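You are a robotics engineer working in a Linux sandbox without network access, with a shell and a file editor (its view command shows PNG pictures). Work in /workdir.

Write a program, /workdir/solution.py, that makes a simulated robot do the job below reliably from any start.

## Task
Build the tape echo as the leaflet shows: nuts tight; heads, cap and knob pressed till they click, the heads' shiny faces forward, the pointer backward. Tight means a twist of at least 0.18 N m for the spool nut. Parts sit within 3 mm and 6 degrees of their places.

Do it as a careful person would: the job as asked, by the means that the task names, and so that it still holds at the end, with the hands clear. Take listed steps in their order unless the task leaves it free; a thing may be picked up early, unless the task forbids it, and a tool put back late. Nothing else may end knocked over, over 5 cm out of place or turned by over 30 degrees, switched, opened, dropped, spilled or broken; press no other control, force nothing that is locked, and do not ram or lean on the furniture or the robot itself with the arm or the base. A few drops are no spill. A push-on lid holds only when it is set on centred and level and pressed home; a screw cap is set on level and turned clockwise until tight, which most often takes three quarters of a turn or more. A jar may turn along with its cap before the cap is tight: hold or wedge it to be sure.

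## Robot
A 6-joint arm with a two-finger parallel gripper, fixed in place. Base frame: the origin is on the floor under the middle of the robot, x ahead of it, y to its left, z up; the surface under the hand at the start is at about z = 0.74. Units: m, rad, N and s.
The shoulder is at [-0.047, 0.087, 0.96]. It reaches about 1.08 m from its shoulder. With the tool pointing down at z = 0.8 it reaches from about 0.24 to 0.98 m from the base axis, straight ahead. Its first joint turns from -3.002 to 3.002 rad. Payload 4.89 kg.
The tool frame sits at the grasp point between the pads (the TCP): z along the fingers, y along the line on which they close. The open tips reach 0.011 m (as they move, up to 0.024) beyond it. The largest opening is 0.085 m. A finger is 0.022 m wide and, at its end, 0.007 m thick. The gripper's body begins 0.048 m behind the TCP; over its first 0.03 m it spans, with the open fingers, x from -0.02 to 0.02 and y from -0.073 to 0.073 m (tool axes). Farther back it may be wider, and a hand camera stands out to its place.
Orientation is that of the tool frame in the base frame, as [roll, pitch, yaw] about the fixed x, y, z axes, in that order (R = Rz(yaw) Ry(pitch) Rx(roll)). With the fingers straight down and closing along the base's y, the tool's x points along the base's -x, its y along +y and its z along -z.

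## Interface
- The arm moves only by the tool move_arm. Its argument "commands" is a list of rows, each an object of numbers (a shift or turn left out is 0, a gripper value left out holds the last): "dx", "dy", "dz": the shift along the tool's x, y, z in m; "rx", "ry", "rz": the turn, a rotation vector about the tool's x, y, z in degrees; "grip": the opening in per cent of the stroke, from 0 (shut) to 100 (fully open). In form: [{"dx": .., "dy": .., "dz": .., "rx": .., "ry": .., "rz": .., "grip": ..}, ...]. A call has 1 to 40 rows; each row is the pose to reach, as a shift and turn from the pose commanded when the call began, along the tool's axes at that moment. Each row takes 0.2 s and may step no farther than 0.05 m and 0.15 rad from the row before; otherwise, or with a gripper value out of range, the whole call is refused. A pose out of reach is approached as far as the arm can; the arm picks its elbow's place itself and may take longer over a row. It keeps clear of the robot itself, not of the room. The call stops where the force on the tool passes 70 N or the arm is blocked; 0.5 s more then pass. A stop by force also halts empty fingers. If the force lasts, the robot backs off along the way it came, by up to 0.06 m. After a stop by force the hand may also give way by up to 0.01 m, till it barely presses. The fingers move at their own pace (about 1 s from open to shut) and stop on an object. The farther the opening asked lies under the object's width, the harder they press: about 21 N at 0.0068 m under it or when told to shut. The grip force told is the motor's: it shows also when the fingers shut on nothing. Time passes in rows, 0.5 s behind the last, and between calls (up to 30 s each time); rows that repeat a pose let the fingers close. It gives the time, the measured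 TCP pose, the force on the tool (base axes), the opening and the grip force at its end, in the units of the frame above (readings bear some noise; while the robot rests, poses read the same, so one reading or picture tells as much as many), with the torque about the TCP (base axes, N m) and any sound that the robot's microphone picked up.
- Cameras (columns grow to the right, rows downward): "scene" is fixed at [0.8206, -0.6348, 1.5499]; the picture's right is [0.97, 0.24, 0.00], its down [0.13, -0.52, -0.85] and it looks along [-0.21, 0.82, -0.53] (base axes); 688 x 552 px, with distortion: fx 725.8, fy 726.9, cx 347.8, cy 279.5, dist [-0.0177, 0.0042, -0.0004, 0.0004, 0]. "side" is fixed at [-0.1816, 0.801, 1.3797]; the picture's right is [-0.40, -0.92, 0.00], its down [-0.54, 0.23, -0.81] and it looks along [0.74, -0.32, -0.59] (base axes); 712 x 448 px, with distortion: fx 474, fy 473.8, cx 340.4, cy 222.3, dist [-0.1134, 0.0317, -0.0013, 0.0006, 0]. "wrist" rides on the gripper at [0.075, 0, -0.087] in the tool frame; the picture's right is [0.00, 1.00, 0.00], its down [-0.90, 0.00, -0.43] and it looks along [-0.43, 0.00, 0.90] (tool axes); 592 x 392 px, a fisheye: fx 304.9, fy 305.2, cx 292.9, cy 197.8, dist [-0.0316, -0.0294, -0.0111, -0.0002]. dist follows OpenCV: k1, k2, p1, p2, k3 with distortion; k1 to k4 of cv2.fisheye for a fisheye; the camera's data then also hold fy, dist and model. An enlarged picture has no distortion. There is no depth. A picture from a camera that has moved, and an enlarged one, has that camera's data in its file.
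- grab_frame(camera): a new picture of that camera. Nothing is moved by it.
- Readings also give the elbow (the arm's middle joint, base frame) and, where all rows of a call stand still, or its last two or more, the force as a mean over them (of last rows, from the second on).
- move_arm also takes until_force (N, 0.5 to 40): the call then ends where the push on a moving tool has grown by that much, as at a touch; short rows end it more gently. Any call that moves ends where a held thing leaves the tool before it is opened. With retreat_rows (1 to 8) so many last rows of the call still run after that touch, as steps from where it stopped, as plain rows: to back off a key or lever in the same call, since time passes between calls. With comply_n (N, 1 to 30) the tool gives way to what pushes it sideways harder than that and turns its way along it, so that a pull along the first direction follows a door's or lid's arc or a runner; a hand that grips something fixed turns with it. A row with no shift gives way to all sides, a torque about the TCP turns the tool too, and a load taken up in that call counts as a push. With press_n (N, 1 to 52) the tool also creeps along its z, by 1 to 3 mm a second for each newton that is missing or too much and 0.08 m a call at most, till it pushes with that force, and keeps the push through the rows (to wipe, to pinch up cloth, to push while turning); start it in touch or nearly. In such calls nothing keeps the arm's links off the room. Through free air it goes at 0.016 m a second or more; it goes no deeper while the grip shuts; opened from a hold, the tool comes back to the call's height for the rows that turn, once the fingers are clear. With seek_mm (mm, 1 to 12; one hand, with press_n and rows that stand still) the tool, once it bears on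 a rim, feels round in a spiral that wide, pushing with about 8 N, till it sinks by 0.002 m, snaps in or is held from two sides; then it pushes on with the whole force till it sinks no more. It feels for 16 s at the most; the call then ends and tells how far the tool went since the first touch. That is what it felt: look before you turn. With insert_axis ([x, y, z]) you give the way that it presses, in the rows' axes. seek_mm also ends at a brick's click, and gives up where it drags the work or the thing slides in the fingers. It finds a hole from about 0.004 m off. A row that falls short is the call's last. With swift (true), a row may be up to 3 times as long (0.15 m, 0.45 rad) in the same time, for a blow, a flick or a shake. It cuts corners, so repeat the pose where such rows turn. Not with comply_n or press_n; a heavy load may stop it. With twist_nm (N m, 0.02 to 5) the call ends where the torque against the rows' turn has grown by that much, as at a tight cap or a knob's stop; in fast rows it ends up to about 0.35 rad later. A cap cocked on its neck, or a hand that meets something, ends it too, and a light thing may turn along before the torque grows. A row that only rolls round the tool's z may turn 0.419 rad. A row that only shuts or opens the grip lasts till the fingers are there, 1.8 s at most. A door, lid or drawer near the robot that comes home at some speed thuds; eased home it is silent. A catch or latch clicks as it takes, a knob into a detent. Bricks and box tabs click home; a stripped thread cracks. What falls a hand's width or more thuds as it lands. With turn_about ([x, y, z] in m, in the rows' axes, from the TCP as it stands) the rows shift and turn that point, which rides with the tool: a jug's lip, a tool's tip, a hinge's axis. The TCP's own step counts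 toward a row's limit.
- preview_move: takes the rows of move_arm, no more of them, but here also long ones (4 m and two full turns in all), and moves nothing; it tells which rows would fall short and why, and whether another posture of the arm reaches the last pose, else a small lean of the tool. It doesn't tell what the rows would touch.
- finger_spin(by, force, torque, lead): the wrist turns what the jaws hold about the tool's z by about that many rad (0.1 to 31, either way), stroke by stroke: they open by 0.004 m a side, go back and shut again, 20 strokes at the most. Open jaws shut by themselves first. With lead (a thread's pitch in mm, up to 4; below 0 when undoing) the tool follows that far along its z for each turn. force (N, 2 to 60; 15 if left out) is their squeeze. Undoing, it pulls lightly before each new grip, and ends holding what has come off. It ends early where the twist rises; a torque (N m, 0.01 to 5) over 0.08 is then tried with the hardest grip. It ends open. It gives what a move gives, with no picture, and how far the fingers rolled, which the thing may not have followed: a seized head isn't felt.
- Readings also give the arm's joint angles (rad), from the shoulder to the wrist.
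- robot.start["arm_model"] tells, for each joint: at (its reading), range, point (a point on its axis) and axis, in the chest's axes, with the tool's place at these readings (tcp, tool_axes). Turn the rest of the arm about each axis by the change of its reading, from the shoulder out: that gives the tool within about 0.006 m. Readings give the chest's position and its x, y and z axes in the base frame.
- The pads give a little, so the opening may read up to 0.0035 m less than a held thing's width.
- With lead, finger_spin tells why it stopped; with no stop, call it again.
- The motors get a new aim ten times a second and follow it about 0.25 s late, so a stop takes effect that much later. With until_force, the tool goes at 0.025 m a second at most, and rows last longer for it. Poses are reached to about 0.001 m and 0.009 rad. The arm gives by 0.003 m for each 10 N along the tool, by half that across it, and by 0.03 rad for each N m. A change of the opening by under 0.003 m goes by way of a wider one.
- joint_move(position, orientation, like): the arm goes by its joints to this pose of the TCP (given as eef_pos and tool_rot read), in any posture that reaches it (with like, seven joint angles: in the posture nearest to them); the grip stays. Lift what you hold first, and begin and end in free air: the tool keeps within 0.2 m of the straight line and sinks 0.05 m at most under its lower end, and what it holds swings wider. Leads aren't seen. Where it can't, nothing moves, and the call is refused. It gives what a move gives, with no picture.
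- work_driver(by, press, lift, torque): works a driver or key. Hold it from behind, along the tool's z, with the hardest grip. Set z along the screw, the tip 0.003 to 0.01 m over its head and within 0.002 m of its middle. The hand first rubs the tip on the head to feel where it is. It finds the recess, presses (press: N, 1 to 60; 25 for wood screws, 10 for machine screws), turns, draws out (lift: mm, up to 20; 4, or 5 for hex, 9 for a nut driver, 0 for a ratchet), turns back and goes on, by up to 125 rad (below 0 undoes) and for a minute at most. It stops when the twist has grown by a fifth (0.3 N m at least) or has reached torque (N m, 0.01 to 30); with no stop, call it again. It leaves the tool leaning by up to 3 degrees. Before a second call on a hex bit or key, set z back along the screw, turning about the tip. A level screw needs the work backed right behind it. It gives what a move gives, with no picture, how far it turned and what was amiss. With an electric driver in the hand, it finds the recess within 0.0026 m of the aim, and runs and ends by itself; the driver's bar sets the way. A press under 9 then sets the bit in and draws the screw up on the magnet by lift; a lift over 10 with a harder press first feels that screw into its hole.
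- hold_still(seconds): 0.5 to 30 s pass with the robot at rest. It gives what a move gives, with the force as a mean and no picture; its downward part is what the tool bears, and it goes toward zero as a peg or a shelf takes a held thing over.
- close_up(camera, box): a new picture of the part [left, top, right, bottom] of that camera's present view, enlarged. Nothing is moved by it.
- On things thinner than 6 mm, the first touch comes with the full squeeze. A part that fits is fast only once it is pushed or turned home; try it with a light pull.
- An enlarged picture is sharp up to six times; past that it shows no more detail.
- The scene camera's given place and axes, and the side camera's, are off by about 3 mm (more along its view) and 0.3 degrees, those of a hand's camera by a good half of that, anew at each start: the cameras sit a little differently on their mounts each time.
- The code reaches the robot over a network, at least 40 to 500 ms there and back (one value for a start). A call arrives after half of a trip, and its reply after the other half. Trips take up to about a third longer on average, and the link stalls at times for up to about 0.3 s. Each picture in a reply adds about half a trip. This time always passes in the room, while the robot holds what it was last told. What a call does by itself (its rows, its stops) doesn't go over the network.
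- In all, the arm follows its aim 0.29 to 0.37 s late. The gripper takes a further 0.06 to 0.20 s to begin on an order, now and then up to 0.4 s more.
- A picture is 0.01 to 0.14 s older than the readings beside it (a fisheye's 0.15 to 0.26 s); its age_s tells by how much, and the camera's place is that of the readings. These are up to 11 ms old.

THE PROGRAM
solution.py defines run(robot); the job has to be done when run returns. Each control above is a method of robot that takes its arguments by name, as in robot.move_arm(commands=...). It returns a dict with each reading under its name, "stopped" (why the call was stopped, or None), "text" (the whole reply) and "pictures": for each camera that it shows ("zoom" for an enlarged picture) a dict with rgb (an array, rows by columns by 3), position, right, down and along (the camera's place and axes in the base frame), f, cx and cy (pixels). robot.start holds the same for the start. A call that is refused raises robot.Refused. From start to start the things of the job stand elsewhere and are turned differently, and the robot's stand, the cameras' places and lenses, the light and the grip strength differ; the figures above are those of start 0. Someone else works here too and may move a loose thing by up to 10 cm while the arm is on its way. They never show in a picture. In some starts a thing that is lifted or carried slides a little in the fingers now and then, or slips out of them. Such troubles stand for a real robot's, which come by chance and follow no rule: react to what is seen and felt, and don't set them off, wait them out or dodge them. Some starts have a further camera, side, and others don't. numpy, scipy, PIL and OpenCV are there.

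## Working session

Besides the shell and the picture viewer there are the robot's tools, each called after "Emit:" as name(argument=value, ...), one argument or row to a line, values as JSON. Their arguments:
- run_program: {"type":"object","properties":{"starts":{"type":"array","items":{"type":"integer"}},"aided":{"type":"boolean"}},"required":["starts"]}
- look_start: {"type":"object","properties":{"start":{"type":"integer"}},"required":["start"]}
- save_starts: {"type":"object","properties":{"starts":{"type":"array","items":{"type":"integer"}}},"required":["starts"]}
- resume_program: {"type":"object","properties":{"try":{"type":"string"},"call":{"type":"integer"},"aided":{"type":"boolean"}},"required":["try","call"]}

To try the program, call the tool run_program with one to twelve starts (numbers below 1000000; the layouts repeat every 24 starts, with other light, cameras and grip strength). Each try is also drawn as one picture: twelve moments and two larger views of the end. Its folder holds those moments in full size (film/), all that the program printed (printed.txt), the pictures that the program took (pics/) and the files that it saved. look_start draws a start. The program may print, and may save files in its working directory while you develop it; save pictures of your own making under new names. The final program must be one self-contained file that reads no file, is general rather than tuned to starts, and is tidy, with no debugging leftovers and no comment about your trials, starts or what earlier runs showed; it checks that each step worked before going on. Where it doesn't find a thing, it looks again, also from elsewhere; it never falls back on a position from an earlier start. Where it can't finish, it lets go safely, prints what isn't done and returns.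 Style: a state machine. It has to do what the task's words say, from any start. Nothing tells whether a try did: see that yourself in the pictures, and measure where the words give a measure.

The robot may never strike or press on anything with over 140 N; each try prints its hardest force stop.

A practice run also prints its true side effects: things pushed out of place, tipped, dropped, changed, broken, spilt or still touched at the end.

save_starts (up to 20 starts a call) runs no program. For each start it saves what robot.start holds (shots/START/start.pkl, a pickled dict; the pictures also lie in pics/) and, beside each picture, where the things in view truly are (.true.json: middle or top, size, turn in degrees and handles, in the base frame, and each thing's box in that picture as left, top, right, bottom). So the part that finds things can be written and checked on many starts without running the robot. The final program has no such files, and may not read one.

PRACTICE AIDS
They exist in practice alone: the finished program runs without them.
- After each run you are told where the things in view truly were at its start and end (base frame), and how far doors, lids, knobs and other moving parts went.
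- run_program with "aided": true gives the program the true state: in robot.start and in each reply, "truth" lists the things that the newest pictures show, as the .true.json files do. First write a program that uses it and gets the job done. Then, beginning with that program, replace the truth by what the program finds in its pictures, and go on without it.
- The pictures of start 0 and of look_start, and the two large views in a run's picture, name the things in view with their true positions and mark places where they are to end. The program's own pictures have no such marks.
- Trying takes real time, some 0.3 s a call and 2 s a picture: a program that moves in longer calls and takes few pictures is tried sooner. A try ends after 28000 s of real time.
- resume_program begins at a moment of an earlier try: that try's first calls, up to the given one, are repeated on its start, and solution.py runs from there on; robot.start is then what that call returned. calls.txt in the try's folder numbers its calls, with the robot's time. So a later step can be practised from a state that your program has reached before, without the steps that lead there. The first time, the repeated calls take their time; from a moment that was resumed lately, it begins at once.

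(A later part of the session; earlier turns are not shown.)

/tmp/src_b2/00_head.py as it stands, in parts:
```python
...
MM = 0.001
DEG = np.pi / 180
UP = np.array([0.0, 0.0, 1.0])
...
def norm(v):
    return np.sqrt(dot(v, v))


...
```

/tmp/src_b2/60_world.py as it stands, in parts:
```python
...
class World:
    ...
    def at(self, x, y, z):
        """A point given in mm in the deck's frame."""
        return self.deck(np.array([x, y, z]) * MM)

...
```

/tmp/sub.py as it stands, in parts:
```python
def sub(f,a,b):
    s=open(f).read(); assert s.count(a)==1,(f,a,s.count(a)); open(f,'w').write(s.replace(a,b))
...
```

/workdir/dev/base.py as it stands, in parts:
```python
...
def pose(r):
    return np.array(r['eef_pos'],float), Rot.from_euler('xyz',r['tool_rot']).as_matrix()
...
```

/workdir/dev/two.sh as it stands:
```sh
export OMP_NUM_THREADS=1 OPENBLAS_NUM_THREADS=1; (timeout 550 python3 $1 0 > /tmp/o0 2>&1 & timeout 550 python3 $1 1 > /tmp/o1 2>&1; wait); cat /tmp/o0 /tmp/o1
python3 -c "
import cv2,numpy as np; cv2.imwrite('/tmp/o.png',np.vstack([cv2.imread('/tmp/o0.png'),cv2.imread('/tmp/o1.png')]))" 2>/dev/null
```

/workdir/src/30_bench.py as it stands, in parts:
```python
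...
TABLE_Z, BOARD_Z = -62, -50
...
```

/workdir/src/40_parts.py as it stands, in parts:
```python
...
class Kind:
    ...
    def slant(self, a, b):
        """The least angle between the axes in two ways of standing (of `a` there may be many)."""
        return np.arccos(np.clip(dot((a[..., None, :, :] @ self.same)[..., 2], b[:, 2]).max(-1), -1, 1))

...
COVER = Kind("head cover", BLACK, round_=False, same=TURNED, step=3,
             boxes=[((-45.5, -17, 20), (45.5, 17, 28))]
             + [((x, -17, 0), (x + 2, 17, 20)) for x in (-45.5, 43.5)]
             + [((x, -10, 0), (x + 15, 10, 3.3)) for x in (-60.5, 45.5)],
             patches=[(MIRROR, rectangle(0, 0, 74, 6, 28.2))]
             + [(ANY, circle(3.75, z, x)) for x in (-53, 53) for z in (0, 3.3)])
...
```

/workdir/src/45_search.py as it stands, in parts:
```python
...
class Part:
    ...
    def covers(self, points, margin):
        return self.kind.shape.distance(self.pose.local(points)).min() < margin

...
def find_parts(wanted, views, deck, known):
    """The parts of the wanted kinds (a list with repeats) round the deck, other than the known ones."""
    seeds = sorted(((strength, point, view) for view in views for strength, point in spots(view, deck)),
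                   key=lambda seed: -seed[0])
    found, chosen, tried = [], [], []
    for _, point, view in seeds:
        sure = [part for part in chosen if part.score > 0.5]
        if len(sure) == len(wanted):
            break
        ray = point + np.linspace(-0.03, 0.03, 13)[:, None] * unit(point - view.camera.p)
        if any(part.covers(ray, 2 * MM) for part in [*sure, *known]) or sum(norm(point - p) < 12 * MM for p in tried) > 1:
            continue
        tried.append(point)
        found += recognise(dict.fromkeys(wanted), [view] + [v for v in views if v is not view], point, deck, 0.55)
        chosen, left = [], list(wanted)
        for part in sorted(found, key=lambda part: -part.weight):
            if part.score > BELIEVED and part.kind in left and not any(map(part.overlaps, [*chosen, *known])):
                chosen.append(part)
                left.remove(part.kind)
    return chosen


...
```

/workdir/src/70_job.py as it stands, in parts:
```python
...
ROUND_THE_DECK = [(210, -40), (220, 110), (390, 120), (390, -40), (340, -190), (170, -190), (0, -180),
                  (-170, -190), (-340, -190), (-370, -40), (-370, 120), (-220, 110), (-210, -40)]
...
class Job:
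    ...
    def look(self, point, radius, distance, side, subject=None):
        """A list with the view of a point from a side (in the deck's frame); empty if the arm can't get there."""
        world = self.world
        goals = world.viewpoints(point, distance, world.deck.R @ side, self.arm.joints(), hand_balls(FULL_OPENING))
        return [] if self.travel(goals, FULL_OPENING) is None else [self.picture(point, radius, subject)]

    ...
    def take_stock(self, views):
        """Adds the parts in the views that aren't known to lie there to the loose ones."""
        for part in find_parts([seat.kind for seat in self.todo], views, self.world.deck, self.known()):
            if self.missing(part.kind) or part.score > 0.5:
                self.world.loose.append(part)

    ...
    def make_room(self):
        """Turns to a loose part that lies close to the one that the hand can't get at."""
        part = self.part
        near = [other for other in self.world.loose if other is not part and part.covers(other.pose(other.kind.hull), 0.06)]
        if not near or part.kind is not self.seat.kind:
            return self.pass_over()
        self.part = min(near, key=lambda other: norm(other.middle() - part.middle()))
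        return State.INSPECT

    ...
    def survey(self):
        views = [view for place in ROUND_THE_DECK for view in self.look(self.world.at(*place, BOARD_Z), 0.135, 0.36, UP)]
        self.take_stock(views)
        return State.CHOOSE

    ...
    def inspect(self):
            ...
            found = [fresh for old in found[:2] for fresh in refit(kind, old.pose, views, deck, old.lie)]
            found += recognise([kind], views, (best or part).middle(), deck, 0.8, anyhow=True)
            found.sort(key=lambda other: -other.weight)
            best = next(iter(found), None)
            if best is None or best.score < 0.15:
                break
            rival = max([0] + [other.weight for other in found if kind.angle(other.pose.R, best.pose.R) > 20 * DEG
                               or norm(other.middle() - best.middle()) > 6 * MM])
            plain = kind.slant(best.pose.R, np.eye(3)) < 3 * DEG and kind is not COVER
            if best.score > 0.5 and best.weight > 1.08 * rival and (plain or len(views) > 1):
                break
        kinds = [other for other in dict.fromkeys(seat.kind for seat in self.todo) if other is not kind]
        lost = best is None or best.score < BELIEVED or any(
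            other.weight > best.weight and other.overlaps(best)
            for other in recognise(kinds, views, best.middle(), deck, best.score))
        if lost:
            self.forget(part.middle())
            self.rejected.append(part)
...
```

```bash
cd /workdir; sed -n 271,520p src/70_job.py; cat dev/hooks.py
```

```text
        lost = best is None or best.score < BELIEVED or any(
            other.weight > best.weight and other.overlaps(best)
            for other in recognise(kinds, views, best.middle(), deck, best.score))
        if lost:
            self.forget(part.middle())
            self.rejected.append(part)
        else:
            part.pose, part.lie = best.pose, best.lie
        self.take_stock([self.picture(part.middle(), 0.1)])
        return State.CHOOSE if lost else State.PICK

    def pick(self):
        """Comes to the part, makes sure that it is still there, and takes it."""
        arm, world, part, kind = self.arm, self.world, self.part, self.part.kind
        seat = self.seat if kind is self.seat.kind else None
        choices = (itertools.islice(grasps(world, part, seat, arm.joints(), self.failed, askew), 12)
                   for askew in (len(self.failed) % 6 > 2, len(self.failed) % 6 < 3))
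        for grasp in itertools.chain.from_iterable(choices):
            if self.travel([backed(grasp.tool)], grasp.opening) is not None:
                break
        else:
            return self.make_room()
        view = self.picture(part.middle(), kind.shape.radius + 18 * MM)
        fresh = refit(kind, part.pose, [view], world.deck, Lie.FLAT)
        if view.shows(part.pose(kind.hull[::20])).mean() > 0.5 and not (fresh and fresh[0].score > 0.2):
            return State.INSPECT
        shift = (fresh[0].middle() - part.middle()) * (1, 1, 0) if fresh else np.zeros(3)
        part.pose, goal = part.pose.moved(shift), grasp.tool.moved(shift)
        if norm(shift) > 2.5 * MM:
            return State.PICK
        arm.settle(backed(goal), 0.9 * MM)
        if arm.follow(straight(arm.aim, backed(goal, 12 * MM), 5 * MM) + straight(backed(goal, 12 * MM), goal, 3 * MM),
                      until_force=7):
            arm.settle(goal, 1.2 * MM)
        arm.relax()
        miss = goal.local(arm.pose.p)
        if norm(miss) < 3.5 * MM:
            arm.grip(0)
            if grasp.narrowest < arm.gap < grasp.opening - 2.5 * MM:
                self.grasp, self.hold = grasp, grasp.hold.moved(-miss * (1, 0, 1))
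                self.unsearched, self.strays, self.failed, self.felt = None, [], [], False
                self.withdraw()
                return State.CARRY if grasp.direct else State.SET_DOWN
            arm.grip(grasp.opening)
        self.failed.append(grasp)
        arm.move(backed(goal), 0.01)
        return State.INSPECT if len(self.failed) % 6 else self.pass_over()

    def set_down(self):
        """Stands the held part on a free spot, where it can be taken anew."""
        arm, world, part = self.arm, self.world, self.part
        places = resting_places(world, part, self.hold, self.grasp.width, arm.joints())
        number = self.travel(place.moved(25 * MM * UP) for place in places)
        self.insist(number is not None)
        if not self.measure_hold() and self.visits[self.seat, State.SET_DOWN] % 2:
            return State.SET_DOWN
        place = places[number]
        hull = place(self.hold(part.kind.hull))
        place = place.moved((floor_under(world.deck, hull) - hull[:, 2]).max() * UP)
        arm.move(place.moved(-3 * MM * UP), 2 * MM, until_force=5)
        self.insist()
        if arm.pose.p[2] > place.p[2] + 7 * MM:
            world.loose.append(Part(part.kind, place @ self.hold))
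            self.withdraw()
            return State.SET_DOWN
        self.release(6 * MM)
        arm.move(backed(arm.aim), 0.01)
        return State.INSPECT if part.kind is self.seat.kind else State.CHOOSE

    def carry(self):
        """Brings the part over its post and sees how it lies in the fingers."""
        poses = seatings(self.world, self.seat, self.part, self.hold, self.grasp.width, self.arm.joints())
        lift = (HOVER - self.seat.place.p[2]) * UP
        steep = abs(self.hold.R[2, 2]) < np.cos(20 * DEG) or self.visits[self.seat, State.CARRY] % 4 == 0
        number = None if steep else self.travel((pose @ self.hold.inverse()).moved(lift) for pose in poses)
        if number is None:
            return State.SET_DOWN
        self.seated = poses[number]
        return State.INSERT if self.measure_hold() else State.CARRY

    def insert(self):
        """Lowers the part over its post, feeling for the hole if it must, and presses it home."""
        arm, seat = self.arm, self.seat
        goal = self.seated @ self.hold.inverse()
        above = goal.moved((seat.entry + 4 * MM) * UP)
        arm.heard, smooth = "", True

        def is_down():
            return "snap" in arm.heard or self.rise() < (seat.entry - 3 * MM if seat.screws else 3 * MM)

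        if arm.move(above, 5 * MM, until_force=7):
            arm.settle(above, np.array([0.5, 0.5, 1.5]) * MM)
        for _ in range(3):
            arm.move(goal.moved(-3 * MM * UP), 2 * MM, until_force=8)
            self.insist()
            if is_down():
                break
            smooth = False
            arm.press(10, seek_mm=4, insert_axis=(-UP @ arm.aim.R).tolist())
            goal = Pose((*arm.pose.p[:2], goal.p[2]), goal.R)
        if not smooth:
            arm.follow([], rest=2)
            self.measure_hold()
        if not is_down():
            self.withdraw(seat.entry + 12 * MM - self.rise())
            return State.CARRY
        for force in (14, 22):
            if seat.clicks and "snap" not in arm.heard:
                arm.press(force)
        self.fast = not (seat.clicks or seat.screws) or "snap" in arm.heard
        self.release(4 * MM)
        self.forget(self.part.middle())
        if seat.screws:
            return State.SCREW
        self.withdraw(opening=FULL_OPENING, rest=3)
        return State.CHECK

    def screw(self):
        """Runs the nut down stroke by stroke, and turns it slowly on until it resists as a tight one does."""
        arm, home = self.arm, self.world.deck(self.seat.place.p)
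        rise = min(THREAD_LENGTH, (self.part.middle() - home - NUT.shape.middle)[2])
        lowest, wide = home + (4 * MM + tip_depth(NUT_WIDTH)) * UP, NUT_WIDTH + 8 * MM

        def take(wrist):
            arm.grip(wide)
            arm.roll(wrist - arm.joints()[5])
            arm.settle(Pose(lowest + max(rise, 0) * UP, arm.aim.R), np.array([0.8, 0.8, 1.5]) * MM)
            arm.grip(0)
            return abs(arm.gap - NUT_WIDTH) < 3.5 * MM

        def resists(twist):
            return take(-1.5) and not arm.roll(1.5, 0.04, twist_nm=float(max(twist - arm.torque[2], SNUG_TWIST)))

        if norm(arm.aim.p - lowest) > 30 * MM:
            self.insist(self.travel(self.over_seat(45 * MM, wide), wide) is not None)
        arm.move(Pose(lowest + rise * UP, swing(arm.aim.R[:, 2], -UP) @ arm.aim.R), 3 * MM, until_force=7)
        self.fast = False
        for _ in range(12):
            if self.fast or not take(-2.9):
                break
            self.fast = not arm.roll(5.8, twist_nm=SNUG_TWIST) and any(map(resists, TIGHT_TWISTS))
            rise -= THREAD_PITCH * 5.8 / (2 * np.pi)
        arm.grip(wide)
        self.withdraw(opening=FULL_OPENING, rest=3)
        return State.CHECK

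    def push(self):
        """Pushes the part down with the finger tips, astride its post, and feels whether it is down."""
        arm, seat = self.arm, self.seat
        gap = 0.0 if seat.clicks else min(2 * seat.kind.shape.bounds[1][1] - 6 * MM, 14 * MM)
        poses = self.over_seat(seat.kind.shape.bounds[1][2], gap)
        number = self.travel((pose.moved((seat.entry + 15 * MM) * UP) for pose in poses), gap + 1e-6)
        self.insist(number is not None)
        arm.move(poses[number].moved(-3 * MM * UP), 2 * MM, until_force=8)
        arm.press(35 if seat.clicks else 12)
        self.fast = self.felt = abs(arm.pose.p[2] - poses[number].p[2]) < PUSHED_HOME
        self.withdraw(opening=FULL_OPENING, rest=3)
        return State.CHECK

    def check(self):
        """Looks whether the part sits in its place, from other sides too if it seems not to."""
        world, seat, kind = self.world, self.seat, self.seat.kind
        home = world.deck @ seat.place
        middle, radius = home(kind.shape.middle), kind.shape.radius + 20 * MM
        slack = seat.entry if self.felt else 2 * SEATED if seat.screws else SEATED
        views = [self.picture(middle, radius)]
        for side in ((0.5, -0.6, 1), (-0.5, -0.6, 1), None):
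            seen = on_post(seat, world.deck, views)
            if sits(seen, home, slack) or side is None:
                break
            views += self.look(middle, radius, 0.19, side)
        if sits(seen, home, slack) and self.fast:
            self.fitted[seat] = Part(kind, home)
            self.todo.remove(seat)
            world.fitted = list(self.fitted.values())
            world.loose = [part for part in world.loose if any(part.kind is other.kind for other in self.todo)]
            return State.CHOOSE
        self.part, self.last_seen = seen, middle
        if seen.score < SEEN:
            return State.CHOOSE
        remedy = State.SCREW if seat.screws else State.PUSH
        if sits(seen, home, seat.entry - 2 * MM) and self.visits[seat, remedy] < 3:
            return remedy
        world.loose.append(seen)
        return State.PICK

    def review(self):
        """Takes the hand clear of the deck and looks from there whether all that is in sight is still on it."""
        world = self.world
        self.look(world.at(0, 0, 10), 0.16, 0.32, (0, -0.3, 1))
        while self.unreviewed:
            seat = self.unreviewed.pop(0)
            part = self.fitted[seat]
            view = self.picture(part.middle(), seat.kind.shape.radius + 20 * MM, part)
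            in_sight = view.shows(part.pose(seat.kind.hull)).mean() > 0.8
            if in_sight and on_post(seat, world.deck, [view]).score < SEEN:
                world.fitted.remove(self.fitted.pop(seat))
                self.seat, self.todo, self.fast, self.felt = seat, [seat], True, False
                return State.CHECK
        return State.END

    def recover(self):
        """Gets the hand free after a stop, and sees whether it has lost its part."""
        arm, world, seat = self.arm, self.world, self.seat
        arm.follow([], rest=2)
        if self.last_seen is None:
            return State.FIND_DECK
        dropped = self.hold is not None and not self.holding()
        if dropped:
            self.forget(arm.pose(self.hold.p))
            self.hold, self.fast = None, not (seat.clicks or seat.screws)
            arm.grip(self.grasp.width + 4 * MM)
        if world.clearance(arm.aim.p[None], arm.aim.R[None], self.balls())[0] < 0.02:
            self.withdraw(0.03, until_force=15)
        if self.hold is not None:
            return State.CARRY if self.grasp.direct else State.SET_DOWN
        if seat is None:
            return State.SURVEY
        over_post = norm((self.last_seen - world.deck(seat.place.p))[:2]) < 30 * MM
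        return State.CHECK if over_post and seat in self.todo else State.CHOOSE

    def let_go(self):
        """Gives up: stands down what the hand holds, and takes the hand away."""
        for _ in range(3):
            if self.holding():
                self.set_down()
        if self.world is not None:
            self.travel([self.world.raised(self.arm.aim, 0.2, 0.05)])
        return State.END


def run(robot):
    Job(robot).run()


# ======== practice-only logging
import pickle, time, traceback
class Log:
    f=None; pk=None; job=None; truth={}; t0=time.time(); n=0; state=''; t=0
def say(*a):
    if Log.f is None: Log.f=open('log.txt','w')
    print(*a,file=Log.f,flush=True)
def keep(**d):
    if Log.pk is None: Log.pk=open('log.pkl','wb')
    pickle.dump(d,Log.pk); Log.pk.flush()
def PP(p): return None if p is None else (p.p,p.R)
def mm(v,n=1): return np.round(np.asarray(v)*1000,n).tolist()
def show(part):
    w=Log.job.world; m=part.middle(); s=part.lie.name[:4]+' %s sc %.2f w %.3f at %s tilt %.1f yaw %.1f'%(part.kind.name,part.score,part.weight,mm(w.deck.local(m)),part.pose.tilt()/DEG,heading(w.deck.R.T@part.pose.R[:,0])/DEG)
    T=[t for t in Log.truth if t['name']==part.kind.name]
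    if T:
        t=min(T,key=lambda t:norm(m-t['centre'])); s+=' | err %s true tilt %s yaw %.0f'%(mm(m-t['centre']),t['tilt'],wrap(t['yaw']*DEG-heading(w.deck.R[:,0]))/DEG)
    return s
class Spy:
    def __init__(s,robot): s.r=robot; s.start=robot.start; s.Refused=robot.Refused
    def __getattr__(s,name):
        def call(**kw):
            try: r=getattr(s.r,name)(**kw)
            except s.Refused as e: say('    REFUSED',name,e); print('REFUSED',Log.state,str(e)[:200]); raise
            if r.get('truth'): Log.truth=r['truth']
            if 'eef_pos' in r:
                Log.t=r['t']; w=Log.job.world; p=np.array(r['eef_pos']); o={k:(len(v) if k=='commands' else np.round(v,2).tolist()) for k,v in kw.items()}
                extra=[l[:110] for l in r['text'].split('\n') if not l.startswith(('joint','elbow','chest','truth','tool_rot','eef','ft_f','torque','finger_gap','gripper','t:','mean force'))]
                say('    %.1f'%r['t'],name[:5],*['%s=%s'%(k[:5],v) for k,v in o.items()],'->',mm(w.deck.local(p) if w else p),'F',r.get('mean force',r['ft_force']),'Tz',r['torque'][2],'gap %.1f'%(r['finger_gap']*1000),'g',r['gripper_force'],'q6 %.2f'%r['joint angles'][6],' | '.join(extra))
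            elif 'zoom' in r['pictures']: Log.pic=r['pictures']['zoom']
            return r
        return call
def _wrap(owner,name,after):
    f=owner[name] if isinstance(owner,dict) else getattr(owner,name)
    def g(*a,**k):
        r=f(*a,**k); after(r,*a,**k); return r
    owner.__setitem__(name,g) if isinstance(owner,dict) else setattr(owner,name,g)
def _pic(view,job,point,radius,*a,**k):
    Log.n+=1; view.n=Log.n; w=job.world
    keep(what='pic',n=Log.n,state=Log.state,t=Log.t,pic=dict(Log.pic,rgb=cv2.imencode('.jpg',Log.pic['rgb'],[cv2.IMWRITE_JPEG_QUALITY,97])[1]),tool=PP(job.arm.pose),gap=job.arm.gap,mount=PP(job.mount),white=job.white,deck=PP(w.deck),point=point,truth=Log.truth,
         hold=PP(job.hold),part=job.part and (job.part.kind.name,PP(job.part.pose)),seat=job.seat and SEATS.index(job.seat),loose=[(p.kind.name,PP(p.pose)) for p in w.loose],fitted=[(p.kind.name,PP(p.pose)) for p in w.fitted])
    say('    picture',Log.n)
def _res(tag,part):
    say('  ',tag,show(part)); keep(what='fit',n=Log.n,tag=tag,kind=part.kind.name,pose=PP(part.pose),score=part.score)
_wrap(Job,'picture',_pic)
_wrap(globals(),'find_parts',lambda r,*a,**k:[_res('found',p) for p in r])
_wrap(globals(),'on_post',lambda r,*a,**k:_res('on_post',r))
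def _hand(r,kind,tool,hold,view):
    _res('in_hand',r); h=tool.inverse()@r.pose; say('     change',mm(h(kind.shape.middle)-hold(kind.shape.middle)),(turn_of(h.R@hold.R.T)/DEG).round(1).tolist())
_wrap(globals(),'in_hand',_hand)
_wrap(globals(),'find_strays',lambda r,*a,**k:[_res('stray',p) for p in r])
def _rec(r,kinds,*a,**k):
    if Log.state.startswith('INSPECT') and a[-1]==0.8: [_res('recognise',p) for p in r[:2]]
_wrap(globals(),'recognise',_rec)
_wrap(globals(),'refit',lambda r,*a:[_res('fresh',p) for p in r[:1] if Log.state.startswith('PICK')])
_wrap(globals(),'calibrate',lambda r,*a:say('   calibrated',r[0].p.round(4),heading(r[0].R[:,0])/DEG,mm(r[1].p),mm(turn_of(r[1].R)),[round(support(DECK_MARKS,r[0],[v],.8*MM)[0],2) for v in a[3]]))
def _grasps(f):
    def g(world,part,*a,**k):
        for x in f(world,part,*a,**k):
            say('   grasp direct',x.direct,'askew',a[-1],'tool tilt %.0f'%(np.arccos(min(1,-x.tool.R[2,2]))/DEG),'tip',mm(x.hold.inverse()(UP*tip_depth(x.width))),'width',mm(x.width),'open',mm(x.opening),'goal',mm(world.deck.local(x.tool.p))); yield x
    return g
grasps=_grasps(grasps)
def run(robot):
    job=Log.job=Job(Spy(robot)); trace=[]
    for st in State:
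        if st is not State.END:
            def wrapped(f=getattr(job,st.name.lower()),st=st):
                Log.state='%s %s'%(st.name,job.seat.kind.name if job.seat else ''); say(Log.state,'[real %.0f s, robot %.0f s]'%(time.time()-Log.t0,Log.t))
                if st is State.CHOOSE: trace.append('|')
                else: trace.append(st.name[:3].lower() if st.name in 'INSPECT PICK CARRY INSERT CHECK'.split() else st.name)
                return f()
            setattr(job,st.name.lower(),wrapped)
    if 'prepare' in globals(): prepare(job,robot)
    try: job.run()
    except Exception: print(traceback.format_exc()[-900:]); say(traceback.format_exc())
    print(' '.join(trace).replace('ins pic car ins che','.').replace(' | ',' ')[-700:],'real %.0f s'%(time.time()-Log.t0))
```

```bash
cd /workdir; cat /tmp/sub.py; python3 - <<'E'
exec(open('/tmp/sub.py').read())
sub('src/70_job.py',"""            plain = kind.slant(best.pose.R, np.eye(3)) < 3 * DEG and kind is not COVER
""","""            plain = best.score > 0.6 and kind.slant(best.pose.R, np.eye(3)) < 3 * DEG and kind is not COVER
""")
E
grep -n "plain" src/70_job.py; sed -n 1,200p dev/mock.py
```

```text
def sub(f,a,b):
    s=open(f).read(); assert s.count(a)==1,(f,a,s.count(a)); open(f,'w').write(s.replace(a,b))
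def between(f,a,b,new):
    s=open(f).read(); i=s.index(a); j=s.index(b,i); open(f,'w').write(s[:i]+new+s[j:])
267:            plain = best.score > 0.6 and kind.slant(best.pose.R, np.eye(3)) < 3 * DEG and kind is not COVER
268:            if best.score > 0.5 and best.weight > 1.08 * rival and (plain or len(views) > 1):
# kinematic stand-in for the robot with truth-fed vision: exercises the state machine only
exec(open('/workdir/dev/layouts.py').read())
class Mock:
    class Refused(Exception): pass
    def __init__(s,n,slip=0,shove=0,seed=0):
        s.w,_,s.start=layout(n); s.parts=s.w.loose; s.rng=np.random.default_rng(seed+n); s.slip,s.shove=slip,shove
        s.cmd=Pose(s.start['eef_pos'],Rotation.from_euler('xyz',s.start['tool_rot']).as_matrix()); s.gap=s.want=.085; s.held=None; s.calls=s.rows=s.pics=0; s.hits=[]; s.clicked=set(); s.state=''; s.turned={}
    def reply(s,stopped=None,heard=None):
        return {'eef_pos':s.cmd.p+s.rng.normal(0,.0002,3),'tool_rot':Rotation.from_matrix(s.cmd.R).as_euler('xyz'),'ft_force':[0,0,0],'torque':[0,0,0],'finger_gap':s.gap,'gripper_force':0,'stopped':stopped,'heard':heard,'text':'','t':0}
    def seat_of(s,part):
        for seat in SEATS:
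            if seat.kind is part.kind and norm((s.w.deck(seat.place.p)-part.middle())[:2])<.002 and part.kind.slant(part.pose.R,np.eye(3))<5*DEG: return seat
    def low(s,part):
        seat=s.seat_of(part); h=part.pose(part.kind.hull)
        if seat: return h[:,2].min()-s.w.deck(seat.place.p)[2]-(max(0,.007-s.turned.get(part,0)/6283) if seat.screws else 0)
        return (h[:,2]-floor_under(s.w.deck,h)).min()
    def drop(s,part,wild=False):
        k=part.kind; mid=part.middle()
        if not s.seat_of(part):
            if wild:
                for _ in range(500):
                    m=mid+np.r_[s.rng.normal(0,.05,2),0]; ring=m+np.array(circle(k.shape.radius/MM+3,0))*MM
                    R=spin(s.rng.uniform(0,6.3))@k.rotations[Lie.FLAT][s.rng.integers(len(k.rotations[Lie.FLAT]))]
                    if np.ptp(floor_under(s.w.deck,ring))==0 and on_bench(s.w.deck,ring-UP*(m[2]-.76),0).all() and all(o is part or norm((o.middle()-m)[:2])>o.kind.shape.radius+k.shape.radius for o in s.parts) and POSTS.distance(s.w.deck.local(m)*(1,1,0)+.003*UP)>k.shape.radius: break
                mid=m
            else:
                R=part.pose.R; up=R[2]; i=np.abs(up*(1,1,1.3)).argmax(); a=R[:,i]*np.sign(up[i])
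                if len(k.shape.cylinders) and i!=2: a=unit(UP-R[:,2]*R[2,2])
                R=swing(a,UP)@R
            part.pose=Pose(mid-R@k.shape.middle,R)
        part.pose=part.pose.moved(-UP*s.low(part)); s.held=None
    def move_arm(s,commands,until_force=None,press_n=None,twist_nm=None,**kw):
        s.calls+=1; base=prev=s.cmd; poses=[]; assert 1<=len(commands)<=40
        for r in commands:
            p=base@Pose([r.get(k,0) for k in('dx','dy','dz')],turn([r.get(k,0)*DEG for k in('rx','ry','rz')])); d=prev.inverse()@p; rv=turn_of(d.R)
            assert norm(d.p)<=.05 and norm(rv)<=(.419 if norm(d.p)<1e-6 and norm(rv[:2])<1e-5 else .15),('step',s.state,d.p,rv)
            poses.append(p); prev=p
        heard=None
        for r,p in zip(commands,poses):
            s.rows+=1
            if not np.isfinite(s.w.kinematics.solve(p.p,p.R)).all(): s.hits.append((s.state,'reach')); return s.reply('out of reach')
            last=s.cmd; s.cmd=p; s.want=r.get('grip',s.want/.00085)*.00085
            if s.held and s.want>s.gap: s.drop(s.held)
            if not s.held:
                for part in s.parts:
                    h=p.local(part.pose(part.kind.hull)); i=(np.abs(h[:,0])<.011)&(h[:,2]<tip_depth(s.gap)-.0005)&(h[:,2]>-.015)&(np.abs(h[:,1])<s.gap/2+.001)
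                    if i.any() and s.want<np.ptp(h[i,1]) and s.want<s.gap:
                        s.held=part; s.gap=np.ptp(h[i,1]); s.hold=(p.inverse()@part.pose).moved([0,-(h[i,1].max()+h[i,1].min())/2,0]); break
                else: s.gap=s.want
            if s.held:
                s.held.pose=p@s.hold; low=s.low(s.held); seat=s.seat_of(s.held)
                if twist_nm and seat:
                    s.turned[s.held]=s.turned.get(s.held,0)+turn_of(last.R.T@p.R)[2]
                    if s.turned[s.held]>44: return s.reply('twist')
                elif low<-.0005 and p.p[2]<last.p[2]-1e-4:
                    s.cmd=p.moved(-low*UP); s.held.pose=s.cmd@s.hold
                    if not until_force: s.hits.append((s.state,'held part down',round(low*1000,1)))
                    return s.reply('force','snap' if seat and seat.clicks else None)
                if low>.01 and s.rng.random()<s.slip: part=s.held; s.drop(part,True); s.gap=s.want; print('   mock: slip',part.kind.name,(s.w.deck.local(part.middle())/MM).round(),round(part.pose.tilt()/DEG)); return s.reply('left the tool')
            b=hand_balls(s.gap); room=s.w.room(p(b[:,:3])[None],b[:,3],s.held)[0]
            if room<-.0012: s.hits.append((s.state,round(room*1000,1)))
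            if not s.held and s.rng.random()<s.shove:
                part=min([o for o in s.parts if not s.seat_of(o)],key=lambda o:norm(o.middle()-p.p),default=None)
                if part and norm(part.middle()-p.p)>.1: s.drop(part,True); print('   mock: moved',part.kind.name,(s.w.deck.local(part.middle())/MM).round(),round(part.pose.tilt()/DEG))
        return s.reply()
    def close_up(s,camera,box):
        s.pics+=1; cam=s.cmd@CAMERA; lens=s.start['pictures']['wrist']; c=(np.array(box[:2])+box[2:])/2-(lens['cx'],lens['cy']); th=norm(c)/305
        R=cam.R@swing(UP,np.r_[np.sin(th)*unit(c),np.cos(th)]); f=20/np.tan(max(box[2]-box[0],box[3]-box[1])/610)
        return {'pictures':{'zoom':dict(rgb=np.zeros((40,40,3),'u1'),position=cam.p,right=R[:,0],down=R[:,1],along=R[:,2],f=f,cx=20,cy=20)}}
    def hold_still(s,seconds): s.calls+=1; return s.reply()
    def finger_spin(s,**kw):
        s.calls+=1
        if s.held: s.drop(s.held)
        s.gap=s.want=.034; return s.reply('twist')
def copy(part):
    p=Part(part.kind,part.pose); p.score=p.weight=.7; return p
def visible(part,views): return any(v.shows(part.pose(part.kind.hull[::20]),0).mean()>.5 for v in views)
def play(n,**kw):
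    m=Mock(n,**kw); G=globals()
    G['find_deck']=lambda v:m.w.deck; G['calibrate']=lambda sh,pose,mount,*a:(pose,mount); G['support']=lambda *a:(1,1)
    G['find_parts']=lambda wanted,views,deck,known:[copy(p) for p in m.parts if p.kind in wanted and visible(p,views) and not any(map(p.overlaps,known)) and p.middle()[2]<deck.p[2]]
    G['find_strays']=lambda kind,views,deck,point,known:[copy(p) for p in m.parts if p.kind is kind and visible(p,views) and not any(map(p.overlaps,known))]
    G['recognise']=lambda kinds,views,point,deck,e,anyhow=0:[copy(p) for p in m.parts if p.kind in kinds and norm(p.middle()-point)<p.kind.shape.radius and views]
    G['refit']=lambda kind,pose,views,deck,l:[copy(p) for p in m.parts if p.kind is kind and norm(p.middle()-pose(kind.shape.middle))<.004]
    G['in_hand']=lambda kind,tool,hold,view:copy(m.held) if m.held else Part(kind,tool@hold)
    G['on_post']=lambda seat,deck,views:next((copy(p) for p in m.parts if m.seat_of(p) is seat),Part(seat.kind,deck@seat.place))
    job=Job(m); trace=[]
    for st in State:
        if st is not State.END:
            def wrapped(f=getattr(job,st.name.lower()),st=st):
                m.state=(job.seat and job.seat.kind.name,st.name); trace.append(st.name[:5]); return f()
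            setattr(job,st.name.lower(),wrapped)
    t0=time.time(); job.run()
    ok=sum(bool(m.seat_of(p)) and abs(m.low(p))<.001 and p.kind.angle(p.pose.R,m.w.deck.R)<6*DEG for p in m.parts)
    print(n,'seated',ok,'calls',m.calls,'rows',m.rows,'pics',m.pics,'cpu %.0f'%(time.time()-t0),dict(collections.Counter(trace)) if ok<15 or os.environ.get('V') else '','HITS' if m.hits else '',m.hits[:4]); sys.stdout.flush()
    if ok<15 or os.environ.get('T'): print(' '.join(trace).replace('INSPE PICK CARRY INSER CHECK','.').replace(' CHOOS ',' | ')[-1500:])
NS=[int(a) for a in os.environ.get('NS','').split()] or list(range(24))
for n in NS[int(sys.argv[1])::2]: play(n,slip=float(os.environ.get('SLIP',0)),shove=float(os.environ.get('SHOVE',0)),seed=int(os.environ.get('SEED',0)))
```

```bash
cd /workdir; NS="0 2 5 17" SLIP=0.01 SHOVE=0.005 T=1 sh dev/two.sh dev/mock.py
```

```text
   mock: moved erase head [  30. -211.  -51.] 180
   mock: slip guide roller [-112.  -12.   12.] 0
   mock: slip guide roller [112. -13.  12.] 0
   mock: slip pinch roller [208.  11. -35.] 90
   mock: slip pinch roller [ 66. -47.  12.] 180
   mock: slip roller cap [341.  -1. -41.] 90
   mock: moved spool nut [-252.   72.  -37.] 90
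   mock: slip spool nut [  82. -303.  -49.] 90
   mock: slip spool nut [  67. -324.  -49.] 90
   mock: slip spool nut [  24. -131.  -49.] 90
   mock: moved speed knob [437.  -1. -48.] 90
   mock: moved speed knob [481. -25. -48.] 90
0 seated 15 calls 382 rows 3263 pics 184 cpu 69   []
FIND_ SURVE | INSPE PICK SET_D INSPE PICK SET_D . | . | . | . | . | INSPE PICK CARRY RECOV CHECK | INSPE PICK CARRY INSER RECOV CHECK | . | INSPE PICK CARRY RECOV | SEARC INSPE PICK SET_D INSPE PICK CARRY INSER RECOV CHECK | INSPE PICK CARRY RECOV | SEARC INSPE PICK SET_D . | . | . | INSPE PICK INSPE | INSPE PICK CARRY RECOV | SEARC INSPE PICK SET_D RECOV | SEARC INSPE PICK SET_D RECOV | SEARC INSPE PICK SET_D INSPE PICK CARRY INSER SCREW CHECK | INSPE PICK SET_D INSPE PICK CARRY INSER SCREW CHECK | INSPE | INSPE | INSPE PICK SET_D . | REVIE
   mock: moved play head [  42. -147.  -53.] 90
   mock: moved guide roller [271. -35. -39.] 90
   mock: moved guide roller [307.  -0. -39.] 90
   mock: slip record head [-194.   55.  -41.] 90
   mock: slip record head [-130. -143.  -53.] 90
   mock: moved record head [-108. -149.  -53.] 90
   mock: slip play head [ 12. -50.  11.] 0
   mock: slip guide roller [302. -18. -39.] 90
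   mock: slip guide roller [306.  79. -39.] 90
   mock: slip guide roller [198.  -2. -39.] 90
   mock: slip pinch roller [325. -62. -35.] 90
   mock: moved empty spool [ 212. -141.  -55.] 0
   mock: slip full spool [-245.   70.  -43.] 0
   mock: slip empty spool [78. 46. 12.] 0
   mock: moved spool nut [ 138. -195.  -49.] 90
5 seated 15 calls 444 rows 3780 pics 206 cpu 70  HITS [(('play head', 'PUSH'), np.float64(-2.3)), (('play head', 'PUSH'), np.float64(-2.3)), (('play head', 'PUSH'), np.float64(-2.3)), (('play head', 'PUSH'), np.float64(-2.3))]
FIND_ SURVE | . | INSPE PICK SET_D INSPE PICK CARRY RECOV | SEARC INSPE PICK SET_D INSPE PICK CARRY RECOV | SEARC INSPE | INSPE PICK SET_D . | INSPE PICK SET_D INSPE PICK CARRY RECOV CHECK PUSH CHECK PUSH CHECK PUSH CHECK PICK CARRY INSER CHECK | . | INSPE PICK SET_D RECOV | SEARC INSPE PICK RECOV | SEARC INSPE PICK SET_D . | . | INSPE PICK SET_D RECOV | SEARC INSPE PICK SET_D . | . | INSPE PICK SET_D INSPE PICK CARRY RECOV | SEARC INSPE PICK SET_D . | . | INSPE PICK SET_D RECOV | SEARC . | INSPE PICK CARRY INSER RECOV CHECK | INSPE PICK CARRY INSER SCREW CHECK | INSPE | INSPE PICK SET_D INSPE PICK CARRY INSER SCREW CHECK | . | REVIE
   mock: moved capstan sleeve [ 213. -127.  -54.] 90
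   mock: slip play head [ 13. -50.  11.] 0
   mock: slip guide roller [-34.  27.  11.] 90
   mock: slip guide roller [ 396. -150.  -51.] 90
   mock: moved guide roller [ 456. -205.  -51.] 90
   mock: slip guide roller [ 478. -159.  -51.] 90
   mock: moved guide roller [ 460. -114.  -51.] 90
   mock: slip guide roller [ 402. -135.  -51.] 90
   mock: moved guide roller [ 383. -237.  -51.] 90
   mock: moved spool nut [ 238. -167.  -49.] 90
   mock: slip guide roller [ 233. -202.  -51.] 90
   mock: slip guide roller [ 143. -258.  -51.] 90
   mock: slip guide roller [112. -12.  12.] 0
   mock: slip capstan sleeve [ 206. -184.  -54.] 90
   mock: slip pinch roller [334.  84. -35.] 90
   mock: slip pinch roller [349. -35. -35.] 90
   mock: moved roller cap [ -25. -189.  -53.] 90
   mock: moved roller cap [  23. -269.  -53.] 90
   mock: moved spool nut [ 277. -170.  -49.] 90
   mock: moved speed knob [398. 115. -53.] 0
   mock: moved speed knob [458. 163. -48.] 90
   mock: moved speed knob [412. 155. -48.] 90
2 seated 15 calls 472 rows 4153 pics 243 cpu 78  HITS [(('play head', 'PUSH'), np.float64(-2.1)), (('play head', 'PUSH'), np.float64(-2.1)), (('play head', 'PUSH'), np.float64(-2.1)), (('play head', 'PUSH'), np.float64(-2.1))]
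FIND_ SURVE | . | . | INSPE PICK CARRY RECOV CHECK PUSH CHECK | . | INSPE PICK CARRY RECOV | SEARC INSPE PICK SET_D . | INSPE PICK RECOV | SEARC INSPE | . | INSPE PICK SET_D RECOV | SEARC INSPE PICK INSPE | INSPE PICK SET_D RECOV | SEARC INSPE PICK INSPE | SEARC INSPE PICK SET_D INSPE PICK CARRY RECOV | SEARC INSPE PICK SET_D INSPE PICK RECOV | SEARC INSPE PICK SET_D INSPE PICK CARRY INSER RECOV CHECK | INSPE PICK SET_D INSPE PICK CARRY RECOV | SEARC INSPE PICK SET_D . | INSPE PICK CARRY RECOV | SEARC INSPE PICK SET_D RECOV | SEARC INSPE PICK SET_D . | INSPE | INSPE | INSPE PICK SET_D . | . | . | INSPE PICK CARRY INSER SCREW CHECK | INSPE | INSPE | INSPE PICK SET_D INSPE PICK CARRY INSER SCREW CHECK | INSPE | INSPE PICK SET_D . | REVIE
   mock: moved speed knob [196. -60. -36.] 90
   mock: moved empty spool [ 109. -216.  -55.] 0
   mock: moved record head [-440.  -14.  -53.] 90
   mock: slip record head [-450.   -7.  -51.] 0
   mock: slip head cover [-238.   21.  -33.] 90
   mock: slip guide roller [-95. -34.  11.] 90
   mock: slip guide roller [-98. -64.  12.] 180
   mock: slip pinch roller [163.   6. -35.] 90
   mock: slip full spool [-224.   14.  -43.] 0
   mock: slip empty spool [78. 46. 12.] 0
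   mock: slip spool nut [313. -31. -37.] 90
   mock: slip spool nut [234.  -3. -37.] 90
   mock: slip spool nut [309.  54. -37.] 90
   mock: slip spool nut [78. 46. 32.] 0
   mock: moved speed knob [226.  17. -36.] 90
   mock: moved speed knob [235.  53. -36.] 90
   mock: moved speed knob [190.  34. -36.] 90
17 seated 15 calls 405 rows 3381 pics 192 cpu 65  HITS [(('head cover', 'SET_DOWN'), np.float64(-5.2)), (('head cover', 'SET_DOWN'), np.float64(-5.8)), (('head cover', 'SET_DOWN'), np.float64(-6.4)), (('head cover', 'SET_DOWN'), np.float64(-3.8))]
FIND_ SURVE | . | INSPE | INSPE PICK RECOV | SEARC . | . | INSPE PICK CARRY RECOV | SEARC INSPE PICK SET_D . | INSPE PICK CARRY RECOV | SEARC INSPE PICK SET_D INSPE PICK CARRY INSER RECOV CHECK | . | . | . | INSPE PICK SET_D INSPE PICK CARRY RECOV | SEARC INSPE PICK SET_D . | . | INSPE PICK CARRY RECOV | SEARC . | INSPE PICK CARRY INSER RECOV CHECK | INSPE PICK CARRY INSER SCREW CHECK | INSPE PICK CARRY RECOV | SEARC INSPE PICK SET_D RECOV | SEARC INSPE PICK SET_D RECOV | SEARC INSPE PICK SET_D INSPE PICK CARRY RECOV CHECK SCREW CHECK | INSPE | INSPE PICK SET_D . | REVIE
```

```bash
cd /workdir; awk 'length>120{print FILENAME": "FNR": "length}' src/*.py; python3 -m pyflakes --version 2>/dev/null; python3 -m pycodestyle --version 2>/dev/null; df -h /workdir | tail -1; du -sh runs
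```

```text
src/45_search.py: 248: 122
src/70_job.py: 169: 124
src/70_job.py: 215: 121
/dev/vda        252G  3.6G   78G   5% /
2.1G	runs
```

```bash
cd /workdir; python3 - <<'E'
exec(open('/tmp/sub.py').read())
sub('src/45_search.py',"""        if any(part.covers(ray, 2 * MM) for part in [*sure, *known]) or sum(norm(point - p) < 12 * MM for p in tried) > 1:
            continue
""","""        explained = any(part.covers(ray, 2 * MM) for part in [*sure, *known])
        if explained or sum(norm(point - other) < 12 * MM for other in tried) > 1:
            continue
""")
sub('src/70_job.py',"""        near = [other for other in self.world.loose if other is not part and part.covers(other.pose(other.kind.hull), 0.06)]
""","""        near = [other for other in self.world.loose
                if other is not part and part.covers(other.pose(other.kind.hull), 60 * MM)]
""")
sub('src/70_job.py',"""        views = [view for place in ROUND_THE_DECK for view in self.look(self.world.at(*place, BOARD_Z), 0.135, 0.36, UP)]
        self.take_stock(views)
""","""        \"\"\"Looks all round the deck for the parts.\"\"\"
        points = [self.world.at(*place, BOARD_Z) for place in ROUND_THE_DECK]
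        self.take_stock([view for point in points for view in self.look(point, 0.135, 0.36, UP)])
""")
E
sh dev/build.sh dev/hooks.py
```

```text
1979 solution.py
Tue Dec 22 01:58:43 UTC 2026
```

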